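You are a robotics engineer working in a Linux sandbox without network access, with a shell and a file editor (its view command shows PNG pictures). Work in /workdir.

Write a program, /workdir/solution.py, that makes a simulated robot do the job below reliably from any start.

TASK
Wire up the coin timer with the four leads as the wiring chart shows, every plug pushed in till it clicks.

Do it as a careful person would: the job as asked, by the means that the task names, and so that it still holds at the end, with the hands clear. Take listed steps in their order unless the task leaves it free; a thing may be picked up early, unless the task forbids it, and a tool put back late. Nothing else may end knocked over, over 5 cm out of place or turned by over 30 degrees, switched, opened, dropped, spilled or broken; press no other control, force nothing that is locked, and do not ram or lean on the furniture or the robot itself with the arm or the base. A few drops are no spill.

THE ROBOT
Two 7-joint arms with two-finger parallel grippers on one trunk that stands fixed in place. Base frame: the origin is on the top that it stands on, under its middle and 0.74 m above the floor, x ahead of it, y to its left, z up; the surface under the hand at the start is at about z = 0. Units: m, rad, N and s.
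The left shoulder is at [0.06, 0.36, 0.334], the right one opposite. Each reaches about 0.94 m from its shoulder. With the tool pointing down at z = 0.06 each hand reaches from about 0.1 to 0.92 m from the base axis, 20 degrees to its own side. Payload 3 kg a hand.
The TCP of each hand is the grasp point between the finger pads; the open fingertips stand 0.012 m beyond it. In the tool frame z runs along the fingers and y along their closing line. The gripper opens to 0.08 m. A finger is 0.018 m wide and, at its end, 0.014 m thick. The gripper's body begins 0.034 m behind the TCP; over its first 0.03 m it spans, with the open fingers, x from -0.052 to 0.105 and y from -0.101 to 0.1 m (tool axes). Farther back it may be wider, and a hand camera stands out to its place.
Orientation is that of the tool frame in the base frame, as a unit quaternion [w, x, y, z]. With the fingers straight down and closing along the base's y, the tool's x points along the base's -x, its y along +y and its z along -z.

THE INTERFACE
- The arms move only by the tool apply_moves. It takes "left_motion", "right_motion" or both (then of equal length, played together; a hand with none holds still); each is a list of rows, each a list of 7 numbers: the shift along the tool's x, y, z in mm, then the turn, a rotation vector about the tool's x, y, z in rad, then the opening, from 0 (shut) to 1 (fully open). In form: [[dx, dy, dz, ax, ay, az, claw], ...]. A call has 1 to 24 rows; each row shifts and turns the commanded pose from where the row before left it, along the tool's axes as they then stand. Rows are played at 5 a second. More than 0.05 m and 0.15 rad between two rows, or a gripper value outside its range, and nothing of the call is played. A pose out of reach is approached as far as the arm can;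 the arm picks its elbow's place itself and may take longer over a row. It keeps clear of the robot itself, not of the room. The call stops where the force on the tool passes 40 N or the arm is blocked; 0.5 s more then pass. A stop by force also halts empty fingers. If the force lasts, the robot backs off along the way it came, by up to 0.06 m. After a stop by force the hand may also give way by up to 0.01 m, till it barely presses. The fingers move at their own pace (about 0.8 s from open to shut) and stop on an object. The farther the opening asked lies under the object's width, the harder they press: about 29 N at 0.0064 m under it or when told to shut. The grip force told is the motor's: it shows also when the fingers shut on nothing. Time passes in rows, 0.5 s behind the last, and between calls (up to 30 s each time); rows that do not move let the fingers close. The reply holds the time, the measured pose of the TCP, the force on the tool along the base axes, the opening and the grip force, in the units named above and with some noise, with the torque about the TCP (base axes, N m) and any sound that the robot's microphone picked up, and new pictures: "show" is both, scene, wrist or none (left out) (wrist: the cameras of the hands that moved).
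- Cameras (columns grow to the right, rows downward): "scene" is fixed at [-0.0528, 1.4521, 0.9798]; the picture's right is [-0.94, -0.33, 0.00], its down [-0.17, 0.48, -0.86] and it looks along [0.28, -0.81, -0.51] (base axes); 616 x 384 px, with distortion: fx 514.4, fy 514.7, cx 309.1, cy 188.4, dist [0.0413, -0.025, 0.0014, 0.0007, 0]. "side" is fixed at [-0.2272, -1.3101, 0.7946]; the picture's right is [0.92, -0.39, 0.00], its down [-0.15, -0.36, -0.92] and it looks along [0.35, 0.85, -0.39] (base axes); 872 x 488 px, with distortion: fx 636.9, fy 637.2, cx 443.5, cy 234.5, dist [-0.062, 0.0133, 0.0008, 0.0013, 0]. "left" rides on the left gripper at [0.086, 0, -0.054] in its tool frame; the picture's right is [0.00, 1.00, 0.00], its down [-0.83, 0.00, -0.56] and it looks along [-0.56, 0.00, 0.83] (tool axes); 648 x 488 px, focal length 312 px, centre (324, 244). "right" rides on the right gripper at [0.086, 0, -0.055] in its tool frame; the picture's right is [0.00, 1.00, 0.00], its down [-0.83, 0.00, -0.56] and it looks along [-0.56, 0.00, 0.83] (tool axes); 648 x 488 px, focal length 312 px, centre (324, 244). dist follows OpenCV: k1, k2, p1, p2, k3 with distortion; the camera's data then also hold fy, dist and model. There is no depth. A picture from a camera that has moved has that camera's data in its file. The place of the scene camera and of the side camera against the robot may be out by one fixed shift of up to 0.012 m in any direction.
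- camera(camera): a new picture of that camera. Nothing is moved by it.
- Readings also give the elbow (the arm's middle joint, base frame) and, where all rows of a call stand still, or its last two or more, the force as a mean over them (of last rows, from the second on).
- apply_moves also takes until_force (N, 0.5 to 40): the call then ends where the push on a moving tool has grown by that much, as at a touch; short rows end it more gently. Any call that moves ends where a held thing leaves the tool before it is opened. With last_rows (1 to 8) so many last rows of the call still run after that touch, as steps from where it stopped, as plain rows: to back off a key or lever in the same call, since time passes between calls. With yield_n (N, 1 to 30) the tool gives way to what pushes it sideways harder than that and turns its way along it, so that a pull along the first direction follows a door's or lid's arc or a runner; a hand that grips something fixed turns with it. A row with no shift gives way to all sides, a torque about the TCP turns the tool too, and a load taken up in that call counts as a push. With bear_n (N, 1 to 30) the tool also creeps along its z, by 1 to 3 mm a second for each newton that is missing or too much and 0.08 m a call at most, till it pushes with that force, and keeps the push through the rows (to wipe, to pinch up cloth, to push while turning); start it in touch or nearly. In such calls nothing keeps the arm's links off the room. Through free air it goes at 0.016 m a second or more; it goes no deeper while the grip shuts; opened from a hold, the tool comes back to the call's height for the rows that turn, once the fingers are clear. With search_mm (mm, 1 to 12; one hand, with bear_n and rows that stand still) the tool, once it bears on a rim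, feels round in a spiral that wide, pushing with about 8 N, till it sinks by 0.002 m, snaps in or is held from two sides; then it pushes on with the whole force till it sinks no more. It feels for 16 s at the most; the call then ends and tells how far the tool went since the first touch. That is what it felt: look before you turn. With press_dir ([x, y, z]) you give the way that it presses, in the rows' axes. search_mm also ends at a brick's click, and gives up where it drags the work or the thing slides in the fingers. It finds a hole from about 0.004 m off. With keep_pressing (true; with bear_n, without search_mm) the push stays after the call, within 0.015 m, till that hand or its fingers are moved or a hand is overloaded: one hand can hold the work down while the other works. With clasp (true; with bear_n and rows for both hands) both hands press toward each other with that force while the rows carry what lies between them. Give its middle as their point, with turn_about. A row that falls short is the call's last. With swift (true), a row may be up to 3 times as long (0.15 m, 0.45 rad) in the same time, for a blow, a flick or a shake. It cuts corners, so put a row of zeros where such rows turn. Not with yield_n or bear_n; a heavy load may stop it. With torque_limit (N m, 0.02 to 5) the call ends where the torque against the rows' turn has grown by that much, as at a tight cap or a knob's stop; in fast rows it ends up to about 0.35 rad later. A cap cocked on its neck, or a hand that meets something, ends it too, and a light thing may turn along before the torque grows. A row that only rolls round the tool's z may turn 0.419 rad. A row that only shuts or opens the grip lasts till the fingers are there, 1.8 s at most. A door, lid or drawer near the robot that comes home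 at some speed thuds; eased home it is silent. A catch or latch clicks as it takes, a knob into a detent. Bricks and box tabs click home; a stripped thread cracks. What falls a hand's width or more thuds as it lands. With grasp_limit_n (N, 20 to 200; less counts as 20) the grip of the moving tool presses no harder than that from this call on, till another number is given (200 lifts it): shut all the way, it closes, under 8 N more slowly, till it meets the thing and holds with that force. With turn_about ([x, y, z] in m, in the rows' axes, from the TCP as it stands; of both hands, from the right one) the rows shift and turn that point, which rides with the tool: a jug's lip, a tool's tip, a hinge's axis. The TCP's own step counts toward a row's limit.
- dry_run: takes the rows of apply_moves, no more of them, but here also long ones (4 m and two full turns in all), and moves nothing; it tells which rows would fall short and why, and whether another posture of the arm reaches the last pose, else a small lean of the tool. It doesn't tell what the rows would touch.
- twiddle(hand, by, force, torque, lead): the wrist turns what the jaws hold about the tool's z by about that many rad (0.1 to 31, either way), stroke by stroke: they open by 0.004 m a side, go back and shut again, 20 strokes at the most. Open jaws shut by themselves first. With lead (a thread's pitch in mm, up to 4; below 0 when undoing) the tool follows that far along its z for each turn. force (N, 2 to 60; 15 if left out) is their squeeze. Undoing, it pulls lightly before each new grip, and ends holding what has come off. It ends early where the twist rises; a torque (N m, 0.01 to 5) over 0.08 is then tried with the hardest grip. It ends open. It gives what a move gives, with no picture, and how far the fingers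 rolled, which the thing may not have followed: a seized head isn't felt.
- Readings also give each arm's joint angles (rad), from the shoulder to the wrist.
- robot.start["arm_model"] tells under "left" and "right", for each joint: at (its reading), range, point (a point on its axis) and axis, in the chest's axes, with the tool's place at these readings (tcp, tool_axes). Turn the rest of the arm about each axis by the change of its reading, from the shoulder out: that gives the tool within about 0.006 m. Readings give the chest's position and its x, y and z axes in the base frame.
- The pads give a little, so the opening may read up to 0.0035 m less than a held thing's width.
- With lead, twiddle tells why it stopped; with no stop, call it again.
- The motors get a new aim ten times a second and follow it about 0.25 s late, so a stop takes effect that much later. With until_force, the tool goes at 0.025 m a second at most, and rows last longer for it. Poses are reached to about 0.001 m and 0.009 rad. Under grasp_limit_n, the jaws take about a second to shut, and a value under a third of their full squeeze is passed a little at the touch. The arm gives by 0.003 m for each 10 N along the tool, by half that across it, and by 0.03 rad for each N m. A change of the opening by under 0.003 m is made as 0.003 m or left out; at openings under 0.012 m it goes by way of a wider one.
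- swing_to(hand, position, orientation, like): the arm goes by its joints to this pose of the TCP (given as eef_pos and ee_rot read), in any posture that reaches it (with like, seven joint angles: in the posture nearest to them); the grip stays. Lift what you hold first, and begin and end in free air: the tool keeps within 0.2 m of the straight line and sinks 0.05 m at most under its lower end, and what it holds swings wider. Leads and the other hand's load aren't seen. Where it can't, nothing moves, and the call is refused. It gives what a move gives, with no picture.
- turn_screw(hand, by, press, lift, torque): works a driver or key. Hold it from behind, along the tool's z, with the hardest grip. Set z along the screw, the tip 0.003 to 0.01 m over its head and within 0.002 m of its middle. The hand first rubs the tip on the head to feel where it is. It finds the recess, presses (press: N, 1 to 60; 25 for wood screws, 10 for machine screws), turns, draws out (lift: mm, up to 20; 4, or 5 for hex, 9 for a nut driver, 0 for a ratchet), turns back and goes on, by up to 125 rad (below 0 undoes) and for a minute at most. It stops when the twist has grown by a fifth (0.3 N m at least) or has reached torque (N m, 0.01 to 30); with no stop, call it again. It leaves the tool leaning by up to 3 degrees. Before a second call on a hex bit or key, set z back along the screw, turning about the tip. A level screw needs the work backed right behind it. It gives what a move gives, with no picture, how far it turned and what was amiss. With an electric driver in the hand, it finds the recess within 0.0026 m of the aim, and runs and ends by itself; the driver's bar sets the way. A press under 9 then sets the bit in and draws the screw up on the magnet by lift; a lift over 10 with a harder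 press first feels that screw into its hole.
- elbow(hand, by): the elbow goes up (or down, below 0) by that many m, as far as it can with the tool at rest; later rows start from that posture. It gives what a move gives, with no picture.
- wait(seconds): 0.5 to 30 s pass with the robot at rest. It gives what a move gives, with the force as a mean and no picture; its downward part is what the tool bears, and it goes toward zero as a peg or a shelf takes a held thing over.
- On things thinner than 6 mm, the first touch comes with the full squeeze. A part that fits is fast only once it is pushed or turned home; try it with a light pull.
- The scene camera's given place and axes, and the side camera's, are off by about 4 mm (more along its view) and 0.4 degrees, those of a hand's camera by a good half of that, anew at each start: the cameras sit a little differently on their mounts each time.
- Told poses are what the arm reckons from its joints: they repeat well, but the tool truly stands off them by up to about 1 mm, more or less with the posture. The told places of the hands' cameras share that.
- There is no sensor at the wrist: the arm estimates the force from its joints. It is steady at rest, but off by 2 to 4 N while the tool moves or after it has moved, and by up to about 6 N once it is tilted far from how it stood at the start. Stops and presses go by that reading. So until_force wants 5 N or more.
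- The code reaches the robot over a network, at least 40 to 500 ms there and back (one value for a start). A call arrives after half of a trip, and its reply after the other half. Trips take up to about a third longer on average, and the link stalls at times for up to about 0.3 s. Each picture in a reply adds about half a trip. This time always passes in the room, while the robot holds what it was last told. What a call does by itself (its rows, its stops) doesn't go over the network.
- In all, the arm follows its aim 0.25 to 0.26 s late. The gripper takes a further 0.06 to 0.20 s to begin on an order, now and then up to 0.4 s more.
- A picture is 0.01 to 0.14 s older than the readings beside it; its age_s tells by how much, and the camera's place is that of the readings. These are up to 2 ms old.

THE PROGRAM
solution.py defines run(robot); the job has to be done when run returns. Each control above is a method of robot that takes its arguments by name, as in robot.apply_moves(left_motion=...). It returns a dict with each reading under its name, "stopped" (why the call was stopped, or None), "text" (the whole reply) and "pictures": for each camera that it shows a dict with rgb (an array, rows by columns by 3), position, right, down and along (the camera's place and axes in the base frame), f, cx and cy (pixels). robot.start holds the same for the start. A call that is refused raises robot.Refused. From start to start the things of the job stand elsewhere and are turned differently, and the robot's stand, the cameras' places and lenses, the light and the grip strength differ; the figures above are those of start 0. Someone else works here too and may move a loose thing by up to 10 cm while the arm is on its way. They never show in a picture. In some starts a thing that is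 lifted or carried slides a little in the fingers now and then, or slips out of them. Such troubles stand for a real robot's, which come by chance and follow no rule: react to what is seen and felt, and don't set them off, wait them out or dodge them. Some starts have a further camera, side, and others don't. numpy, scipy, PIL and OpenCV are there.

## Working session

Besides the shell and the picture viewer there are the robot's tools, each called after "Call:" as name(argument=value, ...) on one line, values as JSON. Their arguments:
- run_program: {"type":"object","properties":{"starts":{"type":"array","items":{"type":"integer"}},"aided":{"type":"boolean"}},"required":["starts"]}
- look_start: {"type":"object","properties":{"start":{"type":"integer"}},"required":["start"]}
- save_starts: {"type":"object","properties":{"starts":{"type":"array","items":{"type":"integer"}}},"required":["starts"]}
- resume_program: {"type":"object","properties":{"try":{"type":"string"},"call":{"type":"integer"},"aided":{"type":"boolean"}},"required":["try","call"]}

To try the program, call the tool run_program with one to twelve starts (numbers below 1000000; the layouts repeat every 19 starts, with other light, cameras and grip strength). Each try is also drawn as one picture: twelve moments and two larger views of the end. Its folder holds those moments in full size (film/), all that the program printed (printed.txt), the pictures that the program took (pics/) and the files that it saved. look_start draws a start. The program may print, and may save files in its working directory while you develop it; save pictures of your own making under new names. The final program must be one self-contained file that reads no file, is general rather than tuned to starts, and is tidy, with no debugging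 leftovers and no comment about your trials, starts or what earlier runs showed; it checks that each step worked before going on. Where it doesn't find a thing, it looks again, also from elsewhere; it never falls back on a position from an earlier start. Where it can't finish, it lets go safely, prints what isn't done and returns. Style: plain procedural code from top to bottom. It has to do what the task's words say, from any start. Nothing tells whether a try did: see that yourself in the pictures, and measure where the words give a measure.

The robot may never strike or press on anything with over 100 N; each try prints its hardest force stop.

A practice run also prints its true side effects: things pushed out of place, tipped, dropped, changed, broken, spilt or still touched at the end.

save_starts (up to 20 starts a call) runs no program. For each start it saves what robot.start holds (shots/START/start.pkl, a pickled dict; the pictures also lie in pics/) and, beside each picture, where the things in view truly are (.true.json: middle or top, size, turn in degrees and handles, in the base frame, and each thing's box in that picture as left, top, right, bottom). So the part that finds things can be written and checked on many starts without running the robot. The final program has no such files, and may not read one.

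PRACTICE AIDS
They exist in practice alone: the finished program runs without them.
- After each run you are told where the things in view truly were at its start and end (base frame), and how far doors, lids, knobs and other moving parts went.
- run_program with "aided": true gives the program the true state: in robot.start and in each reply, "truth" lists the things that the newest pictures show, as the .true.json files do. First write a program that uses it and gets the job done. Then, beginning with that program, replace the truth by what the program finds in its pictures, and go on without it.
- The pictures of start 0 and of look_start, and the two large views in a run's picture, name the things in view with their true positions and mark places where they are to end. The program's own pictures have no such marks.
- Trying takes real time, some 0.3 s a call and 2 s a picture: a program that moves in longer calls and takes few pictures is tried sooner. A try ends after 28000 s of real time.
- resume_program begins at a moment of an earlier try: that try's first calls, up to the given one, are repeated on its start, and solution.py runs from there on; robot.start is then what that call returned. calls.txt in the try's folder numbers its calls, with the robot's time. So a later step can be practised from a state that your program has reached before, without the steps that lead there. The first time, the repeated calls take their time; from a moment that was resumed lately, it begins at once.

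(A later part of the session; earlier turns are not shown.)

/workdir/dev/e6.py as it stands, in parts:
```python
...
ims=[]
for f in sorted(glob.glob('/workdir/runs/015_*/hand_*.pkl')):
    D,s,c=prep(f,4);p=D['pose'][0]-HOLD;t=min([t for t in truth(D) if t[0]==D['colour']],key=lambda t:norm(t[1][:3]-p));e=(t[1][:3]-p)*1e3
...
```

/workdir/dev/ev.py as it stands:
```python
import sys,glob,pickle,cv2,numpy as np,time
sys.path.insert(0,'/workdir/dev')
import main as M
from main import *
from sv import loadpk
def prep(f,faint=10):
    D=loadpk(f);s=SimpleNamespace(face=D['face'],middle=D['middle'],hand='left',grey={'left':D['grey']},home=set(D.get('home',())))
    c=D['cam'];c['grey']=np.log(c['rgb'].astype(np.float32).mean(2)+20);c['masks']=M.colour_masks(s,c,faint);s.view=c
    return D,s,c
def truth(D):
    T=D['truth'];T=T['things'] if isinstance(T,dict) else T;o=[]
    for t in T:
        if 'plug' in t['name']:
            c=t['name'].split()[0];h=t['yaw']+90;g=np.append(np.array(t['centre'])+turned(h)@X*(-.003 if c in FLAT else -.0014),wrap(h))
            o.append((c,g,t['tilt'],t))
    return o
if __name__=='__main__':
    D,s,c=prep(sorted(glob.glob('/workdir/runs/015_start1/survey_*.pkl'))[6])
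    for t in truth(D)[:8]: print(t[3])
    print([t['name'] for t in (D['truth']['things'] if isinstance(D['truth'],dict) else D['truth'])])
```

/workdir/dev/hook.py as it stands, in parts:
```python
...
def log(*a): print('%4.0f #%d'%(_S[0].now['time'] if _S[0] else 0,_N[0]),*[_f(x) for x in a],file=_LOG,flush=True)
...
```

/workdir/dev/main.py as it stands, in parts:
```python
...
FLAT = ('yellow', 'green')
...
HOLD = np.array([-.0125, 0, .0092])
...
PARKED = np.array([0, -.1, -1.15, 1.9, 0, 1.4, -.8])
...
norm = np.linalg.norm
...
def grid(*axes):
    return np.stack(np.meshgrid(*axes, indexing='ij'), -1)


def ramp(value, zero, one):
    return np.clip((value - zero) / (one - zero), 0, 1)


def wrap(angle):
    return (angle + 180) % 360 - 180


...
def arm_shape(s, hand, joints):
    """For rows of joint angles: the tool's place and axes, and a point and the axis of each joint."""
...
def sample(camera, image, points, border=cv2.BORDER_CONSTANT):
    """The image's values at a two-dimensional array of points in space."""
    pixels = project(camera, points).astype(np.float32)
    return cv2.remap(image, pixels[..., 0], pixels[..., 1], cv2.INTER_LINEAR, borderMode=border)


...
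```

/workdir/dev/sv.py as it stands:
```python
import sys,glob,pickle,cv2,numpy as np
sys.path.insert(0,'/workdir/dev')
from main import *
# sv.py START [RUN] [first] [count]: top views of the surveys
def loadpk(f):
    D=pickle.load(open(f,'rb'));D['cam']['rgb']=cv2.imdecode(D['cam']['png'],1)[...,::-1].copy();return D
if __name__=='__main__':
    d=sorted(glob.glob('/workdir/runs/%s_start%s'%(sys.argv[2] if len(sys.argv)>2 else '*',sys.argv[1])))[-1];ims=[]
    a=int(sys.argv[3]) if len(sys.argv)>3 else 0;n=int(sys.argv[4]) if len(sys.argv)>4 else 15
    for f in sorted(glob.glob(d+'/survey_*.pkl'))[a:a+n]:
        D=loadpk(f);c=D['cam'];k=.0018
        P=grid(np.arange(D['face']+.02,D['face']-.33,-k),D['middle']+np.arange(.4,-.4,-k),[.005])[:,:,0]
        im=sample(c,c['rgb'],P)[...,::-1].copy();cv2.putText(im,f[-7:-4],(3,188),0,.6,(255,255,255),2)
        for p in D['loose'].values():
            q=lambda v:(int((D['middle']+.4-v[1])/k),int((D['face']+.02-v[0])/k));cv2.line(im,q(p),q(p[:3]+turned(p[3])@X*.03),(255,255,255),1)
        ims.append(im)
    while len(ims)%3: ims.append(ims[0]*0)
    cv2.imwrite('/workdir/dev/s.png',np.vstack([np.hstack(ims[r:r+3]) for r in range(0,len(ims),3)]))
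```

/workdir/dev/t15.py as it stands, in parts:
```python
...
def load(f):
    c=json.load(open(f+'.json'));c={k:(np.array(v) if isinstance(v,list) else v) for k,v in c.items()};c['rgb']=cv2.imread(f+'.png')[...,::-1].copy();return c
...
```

```bash
cd /workdir/runs; for d in 015_start0 015_start5 015_start8; do grep -v 'stops so far' $d/log.txt | grep -B2 -A1 'push False' | cut -c1-170; done; grep -h -B1 'move short' 01[2-5]*/log.txt | cut -c1-110 | head -40; grep -rh "commanded" --include=*.txt . | cut -c1-400 | sort | uniq -c | sort -rn | head -5
```

```text
 183 #88   ! apply  row 5 (right hand): FORCE  (0.4 0.8 0.4)
 184 #89   ! apply srch row 5 (right hand): it sank and bears again, or is held from two sides : [0.0051, 0.0001, 0.0045] (-0.6 1.1 -0.1)
 193 #90   push False [-4.9 2.1 4.7] inhand 3.4 true [-0.6 -0.1 1.7] 84 1 port [0.0 -2.2 -1.0] 0.533
 193 #91     after [-0.5 -0.8 1.5] 83 -3
 124 #59   ! apply  row 4 (right hand): FORCE  (-0.2 0.6 0.3)
 126 #60   ! apply srch  : [0.0291, -0.0033, 0.0094] (-16.6 7.3 -5.8)
 150 #61   push False [14.4 -2.1 9.3] inhand 2.62 true [6.8 0.0 0.3] 91 0 port [0.0 -1.0 -1.3] 0.547
 150 #62     after [-9.3 -0.6 -9.6] 14 0
--
 330 #138   ! apply  row 6 (right hand): FORCE  (-1.9 2.4 -1)
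 332 #139   ! apply srch row 5 (right hand): it sank and bears again, or is held from two sides : [0.0056, -0.0002, 0.0048] (0.3 4 -2.5)
 345 #140   push False [-4.6 0.5 4.7] inhand 0.453 true [-0.1 0.5 0.9] 80 -1 port [0.0 0.0 -2.3] 0.656
 345 #141     after [-0.9 -0.2 1.8] 80 -1
 141 #63   ! apply  row 6 (right hand): FORCE  (1.7 -1.9 -1.6)
 142 #64   ! apply srch row 5 (right hand): it sank and bears again, or is held from two sides : [0.0067, 0.0018, -0.0005] (-1.4 -4 -0.1)
 155 #65   push False [-3.2 2.0 -1.6] inhand -3.93 true [1.4 0.1 -0.7] 88 0 port [0.0 -0.7 0.0] 0.529
 155 #66     after [0.7 -1.1 -1.5] 87 -3
--
 487 #222   ! apply  row 6 (right hand): FORCE  (-0.6 -0.9 0.5)
 489 #223   ! apply srch  : [0.0002, 0.0002, -0.0018] (-5.5 0.2 1.2)
 506 #223   push False [-11.4 0.9 -1.5] inhand 3.65 true [-2.2 0.1 1.9] 78 0 port [0.0 -0.7 -1.5] 0.412
 506 #224     after [-2.1 -0.2 1.5] 77 0
 510 #229   ! apply  row 6 (right hand): FORCE  (-1.1 -1.4 0.4)
 512 #230   ! apply srch  : [0.0, 0.0065, 0.0056] (-5.9 -0.4 0.3)
 527 #230   push False [-11.4 7.1 5.1] inhand 3.65 true [-1.4 -0.2 1.9] 78 -1 port [0.0 -0.7 -1.3] 0.446
 527 #231     after [-2.1 -0.4 1.6] 77 0
 167.8 #85   ! apply_moves row 10 (right hand): the force on the tool changed by as much as was asked; the com
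 171.1 #85   move short [-0.3 -0.2 12.8] 0.002024
--
 277.6 #144   ! apply_moves row 10 (right hand): the force on the tool changed by as much as was asked; the co
 281.5 #144   move short [-1.1 0.1 0.4] 0.002242
--
 367.6 #185   ! apply_moves row 10 (right hand): the force on the tool changed by as much as was asked; the co
 371.0 #185   move short [0.1 0.2 14.2] 0.002575
--
 450.2 #240   ! apply_moves row 5 (right hand): the force on the tool changed by as much as was asked; the com
 452.2 #240   move short [-0.3 0.3 27.4] 0.007293
 453.6 #242   ! apply_moves row 1 (right hand): the force on the tool changed by as much as was asked; the com
 454.6 #242   move short [-2.2 -365.0 -42.9] 0.4172
 454.6 #243   ! apply_moves row 2 (right hand): the force on the tool changed by as much as was asked; the com
 455.6 #243   move short [0.0 -0.1 24.7] 0.003099
--
 572.6 #315   ! apply_moves row 10 (right hand): the force on the tool changed by as much as was asked; the co
 576.3 #315   move short [0.8 0.5 1.0] 0.00692
--
 631.6 #345   ! apply_moves row 7 (right hand): the force on the tool changed by as much as was asked; the com
 634.0 #345   move short [-0.2 0.2 14.2] 0.004483
 635.2 #347   ! apply_moves row 2 (right hand): the force on the tool changed by as much as was asked; the com
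 636.2 #347   move short [-10.3 -337.2 -54.8] 0.4807
 636.2 #348   ! apply_moves row 2 (right hand): the force on the tool changed by as much as was asked; the com
 637.2 #348   move short [0.1 0.1 13.1] 0
--
 649.9 #360   ! apply_moves row 7 (right hand): the force on the tool changed by as much as was asked; the com
 652.8 #360   move short [-2.3 0.7 6.6] 0.004132
--
 664.4 #371   ! apply_moves row 7 (right hand): the force on the tool changed by as much as was asked; the com
 667.2 #371   move short [-2.8 1.4 5.8] 0.006624
--
 677.1 #380   ! apply_moves row 7 (right hand): the force on the tool changed by as much as was asked; the com
 680.2 #380   move short [-0.5 -0.4 0.1] 0.004088
 685.6 #383   ! apply_moves row 9 (right hand): the force on the tool changed by as much as was asked; the com
 689.4 #383   move short [0.7 -0.2 0.1] 0.006633
--
 727.7 #402   ! apply_moves row 10 (right hand): the force on the tool changed by as much as was asked; the co
 731.5 #402   move short [-0.3 1.2 2.1] 0.001621
--
      1 go right t 9.2 [0.3886 0.0904 0.0514] err [-51.4   0.4  -0.6] [ 4. -6. -2.] F [-1.1, -0.4, 1.1] w 0.0245 0.0 stopped in row 3 (right hand): the force on the tool changed by as much as was asked; the commanded pose now lies on the row's line, as far along as the tool got ["right joints allow a turn about the tool's z of: [1.745, -5.236]", "stopped in row 3 (right hand): the force on the tool change
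      1 go right t 61.2 [ 0.2991 -0.0806  0.0184] err [-0.9 -0.6 13.4] [ 1. -0. -2.] F [-0.5, -0.1, 4.2] w 0.0245 0.0 stopped in row 13 (right hand): the force on the tool changed by as much as was asked; the commanded pose now lies on the row's line, as far along as the tool got ["right joints allow a turn about the tool's z of: [1.745, -0.698]", "stopped in row 13 (right hand): the force on the tool cha
      1 go right t 56.5 [ 0.3    -0.0803  0.0184] err [ 0.  -0.3 13.4] [ 1. -3. -4.] F [0.2, 1.2, 3.6] w 0.0245 0.3 stopped in row 14 (right hand): the force on the tool changed by as much as was asked; the commanded pose now lies on the row's line, as far along as the tool got ["right joints allow a turn about the tool's z of: [1.92, -1.222]", "stopped in row 14 (right hand): the force on the tool change
      1 go right t 51.5 [ 0.2993 -0.0795  0.0179] err [-0.7  0.5 12.9] [-1. -1.  4.] F [2.4, 1.0, 3.7] w 0.0245 0.0 stopped in row 14 (right hand): the force on the tool changed by as much as was asked; the commanded pose now lies on the row's line, as far along as the tool got ["right joints allow a turn about the tool's z of: [2.094, -1.745]", "stopped in row 14 (right hand): the force on the tool chang
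      1 go right t 46.7 [ 0.3    -0.0797  0.0175] err [ 0.   0.3 12.5] [ 0.  3. -2.] F [-0.9, 2.4, 2.0] w 0.0245 0.3 stopped in row 14 (right hand): the force on the tool changed by as much as was asked; the commanded pose now lies on the row's line, as far along as the tool got ["right joints allow a turn about the tool's z of: [2.269, -6.109]", "stopped in row 14 (right hand): the force on the tool chan
```

```bash
cd /workdir/dev; cat > e8.py <<'E'
from ev import *
import re
for d in sorted(glob.glob('/workdir/runs/015_*')):
    St=pickle.load(open(sorted(glob.glob(d+'/state_*'))[0],'rb'));s=SimpleNamespace(robot=SimpleNamespace(start=St['start']),face=St['s']['face'],middle=St['s']['middle'])
    L=open(d+'/log.txt').read().split('\n');seen=set()
    for a,l in zip(L,L[1:]):
        if 'swing failed' in l and 'refused' in a:
            hand=l.split('swing failed ')[1].split()[0];q0,q1=[np.array(eval(x)) for x in re.findall(r'\[.*?\]',l)]
            if tuple(q1) in seen: continue
            seen.add(tuple(q1));other='left' if hand=='right' else 'right';op=arm_shape(s,other,PARKED[None])[2][0];ol=np.concatenate([np.linspace(op[i],op[j],12) for i,j in((1,3),(3,4),(4,6))])
            o=[]
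            for q in(q0,q1):
                pl,ax,p,_=arm_shape(s,hand,q[None]);p=p[0];lk=np.concatenate([np.linspace(p[i],p[j],20) for i,j in((1,3),(3,4),(4,6))]);dp=np.hypot(lk[:,0],lk[:,1]);k=dp.argmin()
                o.append('pole %.0f @%s other %.0f'%(dp[k]*1e3,(lk[k]*100).round().astype(int),norm(lk[:,None]-ol,axis=2).min()*1e3))
            print(d[-1],hand[0],q1,'tcp',(pl[0]*100).round().astype(int),o[0],'|',o[1],a.split('swing_to')[1][:12])
print(op.round(2))
E
python e8.py | sed 's/  */ /g' | head -50
```

```text
0 l [ 0.8 -0.7 -1.3 3. -1.2 0.6 0.3] tcp [36 39 14] pole 365 @[ 6 36 33] other 720 | pole 365 @[ 6 36 33] other 720 it found no
0 l [ 0.8 -0.8 -1.3 3. -1.2 0.6 0.3] tcp [38 37 16] pole 365 @[ 6 36 33] other 720 | pole 365 @[ 6 36 33] other 720 it found no
5 r [ 1.8 0.7 -0.7 1.7 0.1 1. 1.8] tcp [34 23 16] pole 273 @[ 19 -20 64] other 519 | pole 101 @[ 8 -6 51] other 247 it found no
5 r [-1.3 -0.7 2.4 1.7 0.1 1. 1.8] tcp [34 23 18] pole 87 @[ 7 -5 62] other 280 | pole 95 @[ 8 -6 51] other 242 it found no
5 r [-1.5 -0.9 2.7 1.3 0. 0.9 1.3] tcp [29 37 15] pole 142 @[11 -9 53] other 317 | pole 92 @[ 9 -3 46] other 158 it found no
5 r [ 1.6 0.9 -0.5 1.3 0. 0.9 1.3] tcp [35 35 17] pole 246 @[ 21 -12 57] other 362 | pole 111 @[10 -5 47] other 208 it found no
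5 r [ 1.5 0.8 -0.3 1.3 -0.2 0.9 1.4] tcp [32 37 21] pole 246 @[ 21 -12 57] other 362 | pole 126 @[12 -4 49] other 197 it found no
5 r [-1.5 -0.8 2.7 1.4 -0. 0.8 1.1] tcp [29 37 19] pole 70 @[ 6 -3 62] other 180 | pole 99 @[ 9 -4 49] other 175 it found no
5 r [ 1.6 0.8 -0.4 1.4 0. 0.8 1.1] tcp [30 37 18] pole 265 @[ 24 -12 60] other 403 | pole 107 @[10 -4 48] other 183 it found no
5 r [ 1.4 0.8 -0.2 1.4 -0.2 0.8 1.2] tcp [33 35 16] pole 265 @[ 24 -12 60] other 403 | pole 146 @[14 -5 48] other 223 it found no
5 r [-1.5 -0.8 2.7 1.4 0. 0.8 1. ] tcp [29 37 19] pole 81 @[ 8 -3 59] other 202 | pole 99 @[ 9 -4 49] other 175 it found no
5 r [ 1.9 0.4 -0.6 2. 0.4 0.8 1.6] tcp [20 23 19] pole 217 @[ 19 -10 57] other 307 | pole 102 @[10 -4 51] other 198 it found no
5 r [ 1.8 0.4 -0.6 2. 0.3 0.8 1.7] tcp [26 21 19] pole 154 @[15 -5 48] other 251 | pole 132 @[12 -6 52] other 254 it found no
5 r [-1.1 -0.5 2.4 2. 0.5 0.8 1.6] tcp [20 23 17] pole 116 @[11 -5 56] other 257 | pole 78 @[ 7 -2 49] other 202 it found no
5 r [-1.1 -0.5 2.3 2. 0.5 0.8 1.5] tcp [26 22 19] pole 83 @[ 8 -4 58] other 232 | pole 99 @[ 9 -5 51] other 243 it found no
5 r [ 1.8 0.4 -0.5 2. 0.3 0.8 1.7] tcp [20 23 18] pole 196 @[18 -7 55] other 272 | pole 110 @[10 -4 51] other 206 it found no
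5 r [ 1.9 0.4 -0.6 2. 0.3 0.8 1.6] tcp [21 23 19] pole 129 @[12 -4 49] other 244 | pole 102 @[10 -4 51] other 200 it found no
5 l [-1.1 -0.8 1.3 3. 1.4 0.6 -0.7] tcp [37 44 16] pole 358 @[-2 36 51] other 720 | pole 140 @[ 4 14 57] other 537 it found no
5 l [ 0.9 -1.1 -1.4 2.9 -1.5 1. 1.1] tcp [40 42 17] pole 365 @[ 6 36 33] other 720 | pole 365 @[ 6 36 33] other 720 it found no
5 r [ 1.7 0.9 -0.5 1.4 0.1 0.9 1.2] tcp [28 34 12] pole 167 @[ 13 -10 57] other 366 | pole 81 @[ 8 -3 46] other 164 it found no
5 r [-1.5 -0.9 2.6 1.4 0.1 0.9 1.2] tcp [34 32 13] pole 75 @[ 7 -4 64] other 232 | pole 103 @[ 9 -5 47] other 215 it found no
5 r [-1.5 -0.9 2.7 1.4 0. 0.9 1.2] tcp [29 33 11] pole 75 @[ 7 -4 64] other 232 | pole 93 @[ 9 -3 45] other 177 it found no
5 r [ 1.5 0.8 -0.3 1.4 -0.1 0.9 1.3] tcp [32 34 16] pole 265 @[ 24 -12 60] other 403 | pole 126 @[12 -5 48] other 204 it found no
5 r [ 1.5 0.9 -0.3 1.3 -0.1 1. 1.5] tcp [31 34 12] pole 265 @[ 24 -12 60] other 403 | pole 122 @[11 -5 46] other 193 it found no
5 r [-1.5 -0.8 2.6 1.5 0.1 0.7 1. ] tcp [36 34 18] pole 101 @[ 9 -4 60] other 258 | pole 112 @[10 -5 49] other 232 it found no
5 r [ 1.6 0.8 -0.4 1.5 -0. 0.7 1.1] tcp [30 35 15] pole 254 @[ 22 -12 61] other 391 | pole 108 @[10 -5 48] other 198 it found no
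5 r [ 1.4 0.7 -0.2 1.5 -0.2 0.7 1.2] tcp [33 35 19] pole 254 @[ 22 -12 61] other 391 | pole 150 @[14 -5 50] other 230 it found no
5 r [-1.5 -0.8 2.6 1.6 0.2 0.6 0.7] tcp [36 32 14] pole 49 @[ 5 -2 58] other 165 | pole 114 @[ 9 -7 49] other 250 it found no
5 r [ 1.7 0.8 -0.6 1.6 0.2 0.6 0.7] tcp [36 32 16] pole 244 @[ 22 -11 60] other 370 | pole 103 @[ 9 -5 49] other 239 it found no
5 r [ 1.5 0.7 -0.3 1.6 -0.1 0.6 0.9] tcp [32 34 17] pole 244 @[ 22 -11 60] other 370 | pole 134 @[12 -5 50] other 223 it found no
5 r [-1.5 -0.8 2.6 1.6 0.1 0.6 0.8] tcp [36 32 14] pole 217 @[ 19 -11 69] other 378 | pole 114 @[ 9 -7 49] other 250 it found no
8 r [ 1.6 1. -0.7 1.1 0.3 0.9 1.1] tcp [41 39 23] pole 198 @[ 17 -10 57] other 390 | pole 120 @[10 -6 45] other 246 it found no
8 r [-1.5 -1. 2.5 1.1 0.3 0.9 1.1] tcp [35 41 21] pole 58 @[ 6 -1 56] other 195 | pole 103 @[10 -4 45] other 199 it found no
8 r [-1.6 -1. 2.6 1.2 0.1 0.9 1.1] tcp [40 35 14] pole 58 @[ 6 -1 56] other 195 | pole 125 @[11 -6 45] other 245 it found no
8 r [ 1.5 1. -0.4 1.2 0.1 0.9 1.2] tcp [35 36 11] pole 260 @[ 22 -15 58] other 436 | pole 127 @[11 -6 44] other 222 it found no
8 l [ 0.6 -0.7 -1.3 2.9 -1.2 0.5 0.5] tcp [40 48 18] pole 365 @[ 6 36 33] other 720 | pole 365 @[ 6 36 33] other 720 it found no
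8 l [ 0.6 -0.6 -1.3 2.9 -1.2 0.5 0.5] tcp [39 49 16] pole 365 @[ 6 36 33] other 720 | pole 365 @[ 6 36 33] other 720 it found no
8 l [ 0.6 -0.7 -1.3 2.9 -1.3 0.6 0.5] tcp [39 50 16] pole 365 @[ 6 36 33] other 720 | pole 365 @[ 6 36 33] other 720 it found no
8 l [-1.3 -0.7 1.2 2.9 1.3 0.6 -1. ] tcp [40 49 18] pole 349 @[-5 35 59] other 719 | pole 186 @[ 9 17 59] other 572 it found no
[[ 0.06 -0.36 0.33]
 [ 0.06 -0.36 0.33]
 [ 0.03 -0.36 0.65]
 [ 0.06 -0.44 0.65]
 [ 0.22 -0.79 0.62]
 [ 0.22 -0.79 0.62]
 [ 0.27 -0.86 0.51]]
```

View /workdir/runs/015_start5/film.png

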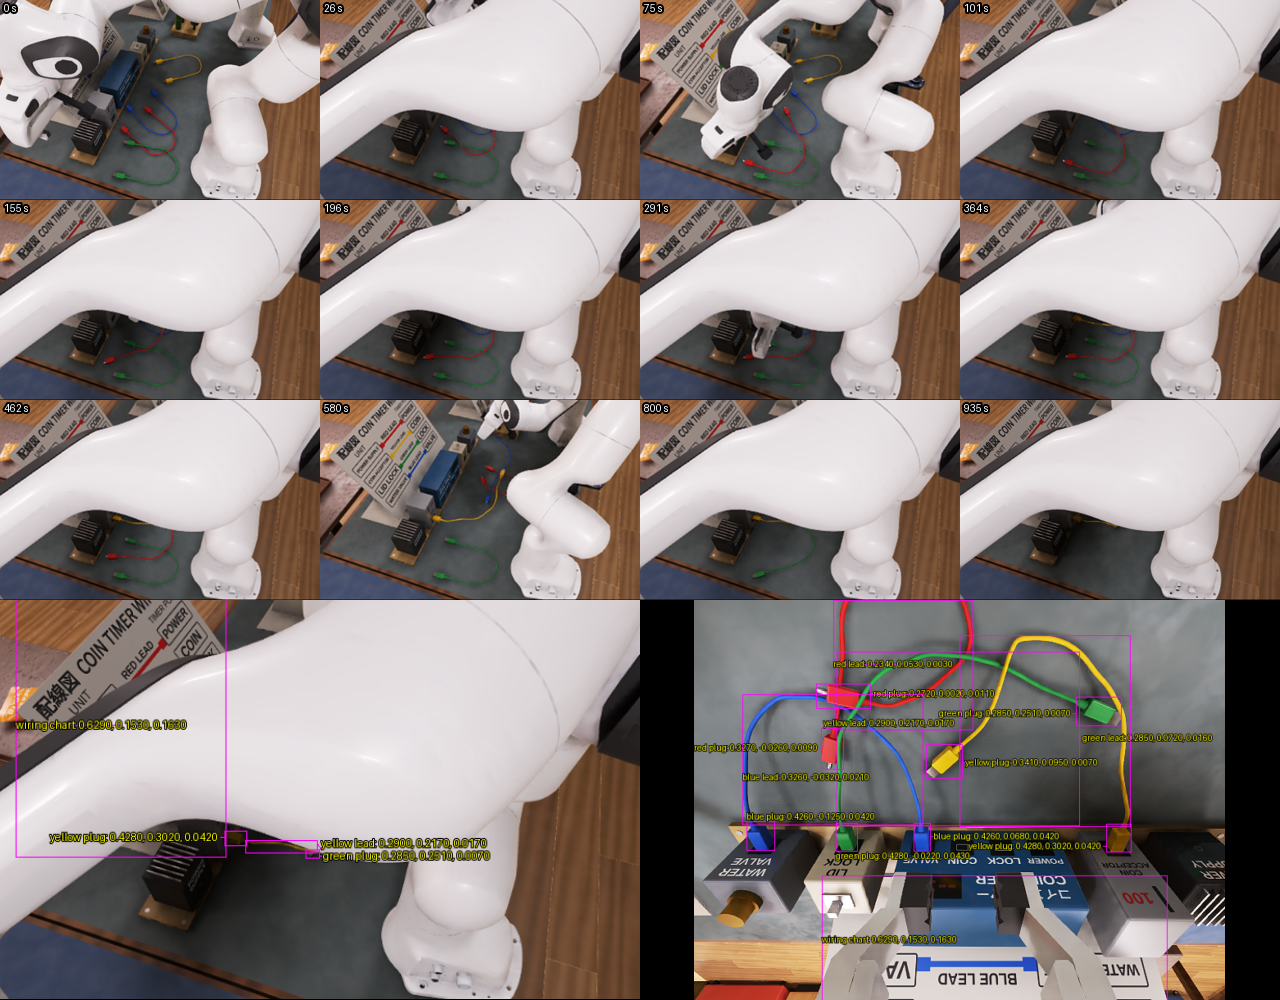

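```bash
cd /workdir/dev; cat > e7.py <<'E'
from ev import *
R=[]
def edges(profile,at):
    run=np.cumsum(2*profile-1);half=len(run)//2
    return at[run[:half].argmin()],at[half+run[half:].argmax()]
for f in sorted(glob.glob('/workdir/runs/015_*/hand_*.pkl')):
    D,s,c=prep(f,4);p=D['pose'][0]-HOLD;t=min([t for t in truth(D) if t[0]==D['colour']],key=lambda t:norm(t[1][:3]-p));e=(t[1][:3]-p)*1e3
    if abs(wrap(t[1][3]))>90: e[0]-=6 if t[0] in FLAT else 2.8
    at=np.arange(-.016,.016,.0001)
    rgb=cv2.GaussianBlur(c['rgb'].astype(np.float32),(0,0),.6)*np.float32(D['grey'].mean()/D['grey'])
    F=sample(c,rgb,p+grid([-.014],at,at)[0])
    ch=F-F.mean(2,keepdims=True);own=np.median(ch[130:190,140:200].reshape(-1,3),0);n=norm(own);own/=n
    a=ch@own;b=norm(ch-a[...,None]*own,axis=2);m=ramp((a-2*b)/n,.1,.5)
    if D['colour']=='yellow': m=np.minimum(m,1.)*np.maximum(sample(c,c['masks']['yellow'],p+grid([-.014],at,at)[0]),(at>0)[None])
    lo,hi=edges(np.minimum(m[105:130].mean(0),m[190:215].mean(0)),at)
    k=int((lo+.016)/.0001);le,ri=edges(m[:,k+25:k+60].mean(1),at)
    print(f[23]+f[-8:-4],t[0][0],'true x%.1f z%.1f p%d'%(e[0],e[2],t[2]-90),'| edges %.1f %.1f h%.1f w%.1f y%.1f(%.1f)'%(lo*1e3,hi*1e3,(hi-lo)*1e3,(ri-le)*1e3,(ri+le)*500,e[1]),'n%.0f'%n,'exp %.1f %.1f'%(e[2]-7-14*np.radians(t[2]-90)+.2*e[0],e[2]+7+max(14*np.radians(t[2]-90)*.8+1.3-.2*e[2],-14*np.radians(t[2]-90))))
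E
python e7.py
```

```text
0_035 b true x-0.6 z0.0 p0 | edges -7.1 8.1 h15.2 w14.6 y-0.0(-0.2) n22 exp -7.1 8.3
0_057 r true x-1.6 z0.5 p0 | edges -8.1 7.6 h15.7 w15.3 y-0.3(0.2) n42 exp -6.8 8.7
0_086 r true x-0.6 z1.7 p-6 | edges -4.5 4.2 h8.7 w8.8 y-0.2(-0.1) n67 exp -4.0 10.2
0_094 r true x0.4 z1.9 p-6 | edges -4.2 9.2 h13.4 w10.5 y-0.1(-0.4) n65 exp -3.6 10.4
0_120 g true x-0.3 z-2.2 p9 | edges -10.9 7.3 h18.2 w14.7 y-0.1(0.1) n19 exp -11.5 8.3
0_140 y true x4.5 z-2.2 p0 | edges -8.4 6.6 h15.0 w14.1 y-0.3(-0.9) n38 exp -8.3 6.5
0_175 g true x0.0 z1.2 p2 | edges -6.4 9.3 h15.7 w14.0 y-0.0(0.1) n16 exp -6.3 9.7
1_033 b true x-1.0 z1.1 p0 | edges -6.0 8.9 h14.9 w14.9 y0.0(-0.1) n24 exp -6.1 9.2
1_060 g true x-0.9 z0.3 p0 | edges -6.1 -0.0 h6.1 w9.9 y1.4(0.2) n29 exp -6.9 8.5
1_080 y true x-0.6 z-1.8 p-1 | edges -7.5 7.0 h14.5 w15.0 y0.3(0.1) n55 exp -8.7 6.7
1_114 r true x-1.3 z-0.4 p1 | edges -7.2 8.4 h15.6 w15.2 y0.5(0.2) n45 exp -7.9 8.2
1_134 r true x0.2 z1.3 p3 | edges -5.9 10.0 h15.9 w14.2 y0.4(0.7) n57 exp -6.4 9.9
1_188 b true x-2.6 z0.5 p-1 | edges -0.1 8.5 h8.6 w11.7 y1.3(0.6) n44 exp -6.8 8.5
1_275 y true x-0.6 z0.9 p10 | edges -7.9 10.2 h18.1 w15.1 y0.2(0.5) n50 exp -8.7 11.0
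1_283 y true x-0.9 z0.7 p10 | edges -7.8 10.9 h18.7 w15.0 y-0.1(0.2) n51 exp -8.9 10.8
5_057 r true x6.8 z0.3 p1 | edges -6.1 8.5 h14.6 w11.7 y-2.3(0.0) n39 exp -5.6 8.7
5_093 y true x1.0 z-0.4 p0 | edges -8.0 7.7 h15.7 w14.8 y-0.4(-0.6) n60 exp -7.2 8.0
5_136 y true x-0.1 z0.9 p-10 | edges -3.8 9.4 h13.2 w19.7 y2.4(0.5) n54 exp -3.7 10.3
5_239 b true x2.5 z-3.2 p6 | edges -9.0 9.0 h18.0 w14.8 y-0.2(0.2) n17 exp -11.2 6.9
5_321 b true x-1.3 z0.8 p1 | edges -7.2 8.7 h15.9 w15.1 y-0.4(0.1) n36 exp -6.7 9.1
5_368 g true x0.9 z-0.3 p0 | edges -0.1 -0.0 h0.1 w11.5 y-1.1(0.1) n23 exp -7.1 8.1
8_034 r true x4.9 z-1.0 p0 | edges -7.0 8.2 h15.2 w14.7 y0.2(0.2) n53 exp -7.0 7.5
8_061 y true x1.4 z-0.7 p-2 | edges -7.1 7.3 h14.4 w13.4 y1.1(0.1) n60 exp -6.9 7.3
8_097 b true x1.8 z0.8 p0 | edges -5.4 9.4 h14.8 w11.2 y-1.2(1.0) n32 exp -5.8 8.9
8_130 g true x0.1 z0.2 p0 | edges -7.1 5.8 h12.9 w14.6 y-0.1(-0.3) n19 exp -6.8 8.5
8_220 y true x-2.2 z1.9 p-12 | edges -3.9 11.4 h15.3 w24.2 y-3.9(0.1) n46 exp -2.6 11.8
8_227 y true x-1.4 z1.9 p-12 | edges -3.5 11.4 h14.9 w23.8 y-4.1(-0.2) n52 exp -2.4 11.8
8_251 y true x-0.3 z-0.1 p-1 | edges -7.3 7.7 h15.0 w14.6 y-0.0(0.2) n69 exp -6.9 8.0
```

```bash
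cd /workdir/dev; cat > e9.py <<'E'
from ev import *
for n in ['5/hand_368','8/hand_130','1/hand_060','1/hand_080','8/hand_251']:
    D,s,c=prep('/workdir/runs/015_start%s.pkl'%n,4);p=D['pose'][0]-HOLD
    rgb=cv2.GaussianBlur(c['rgb'].astype(np.float32),(0,0),.7)*np.float32(D['grey'].mean()/D['grey']);H=cv2.cvtColor(rgb,cv2.COLOR_RGB2HSV)
    P=p+grid([-.014],[.004,.005],np.r_[-10:-5,3:11]/1e3)[0]
    h=sample(c,H,P)[0];print(n,' '.join('%d/%.2f/%d'%tuple(x) for x in h));print('   ',sample(c,c['masks'][D['colour']],P)[0].round(1))
E
python e9.py
```

```text
5/hand_368 123/0.42/138 118/0.32/170 119/0.33/175 122/0.38/163 119/0.34/147 101/0.47/26 108/0.48/37 108/0.56/46 94/0.45/111 88/0.39/119 86/0.43/13 199/0.08/11 315/0.04/133
    [1.  1.  1.  1.  1.  0.9 1.  1.  0.2 0.  0.  0.  0. ]
8/hand_130 120/0.43/127 122/0.47/122 120/0.47/115 117/0.44/90 117/0.60/39 109/0.49/25 113/0.52/28 116/0.55/36 94/0.49/63 85/0.42/69 71/0.23/19 5/0.07/93 43/0.11/7
    [1.  1.  1.  1.  1.  1.  1.  1.  0.3 0.  0.  0.  0. ]
1/hand_060 123/0.61/83 124/0.54/102 121/0.41/128 118/0.33/153 119/0.38/148 104/0.53/32 103/0.50/30 106/0.49/34 109/0.51/40 97/0.60/54 81/0.39/127 91/0.44/9 335/0.06/94
    [1.  1.  1.  1.  1.  1.  1.  1.  1.  0.8 0.  0.  0. ]
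1/hand_080 28/0.60/74 29/0.63/80 29/0.48/149 34/0.87/104 32/0.85/102 32/0.67/50 32/0.68/49 32/0.76/55 34/0.63/151 31/0.75/69 31/0.63/16 29/0.44/22 34/0.22/35
    [0.  0.  0.  1.  1.  1.  1.  1.  1.  0.7 0.7 0.4 0. ]
8/hand_251 30/0.59/114 31/0.49/146 30/0.62/61 30/0.84/74 33/0.93/100 33/0.72/41 33/0.79/55 34/0.85/82 35/0.91/95 35/0.66/168 31/0.82/49 24/0.27/62 21/0.15/62
    [0.  0.  0.  0.9 1.  1.  1.  1.  1.  1.  1.  0.  0. ]
```

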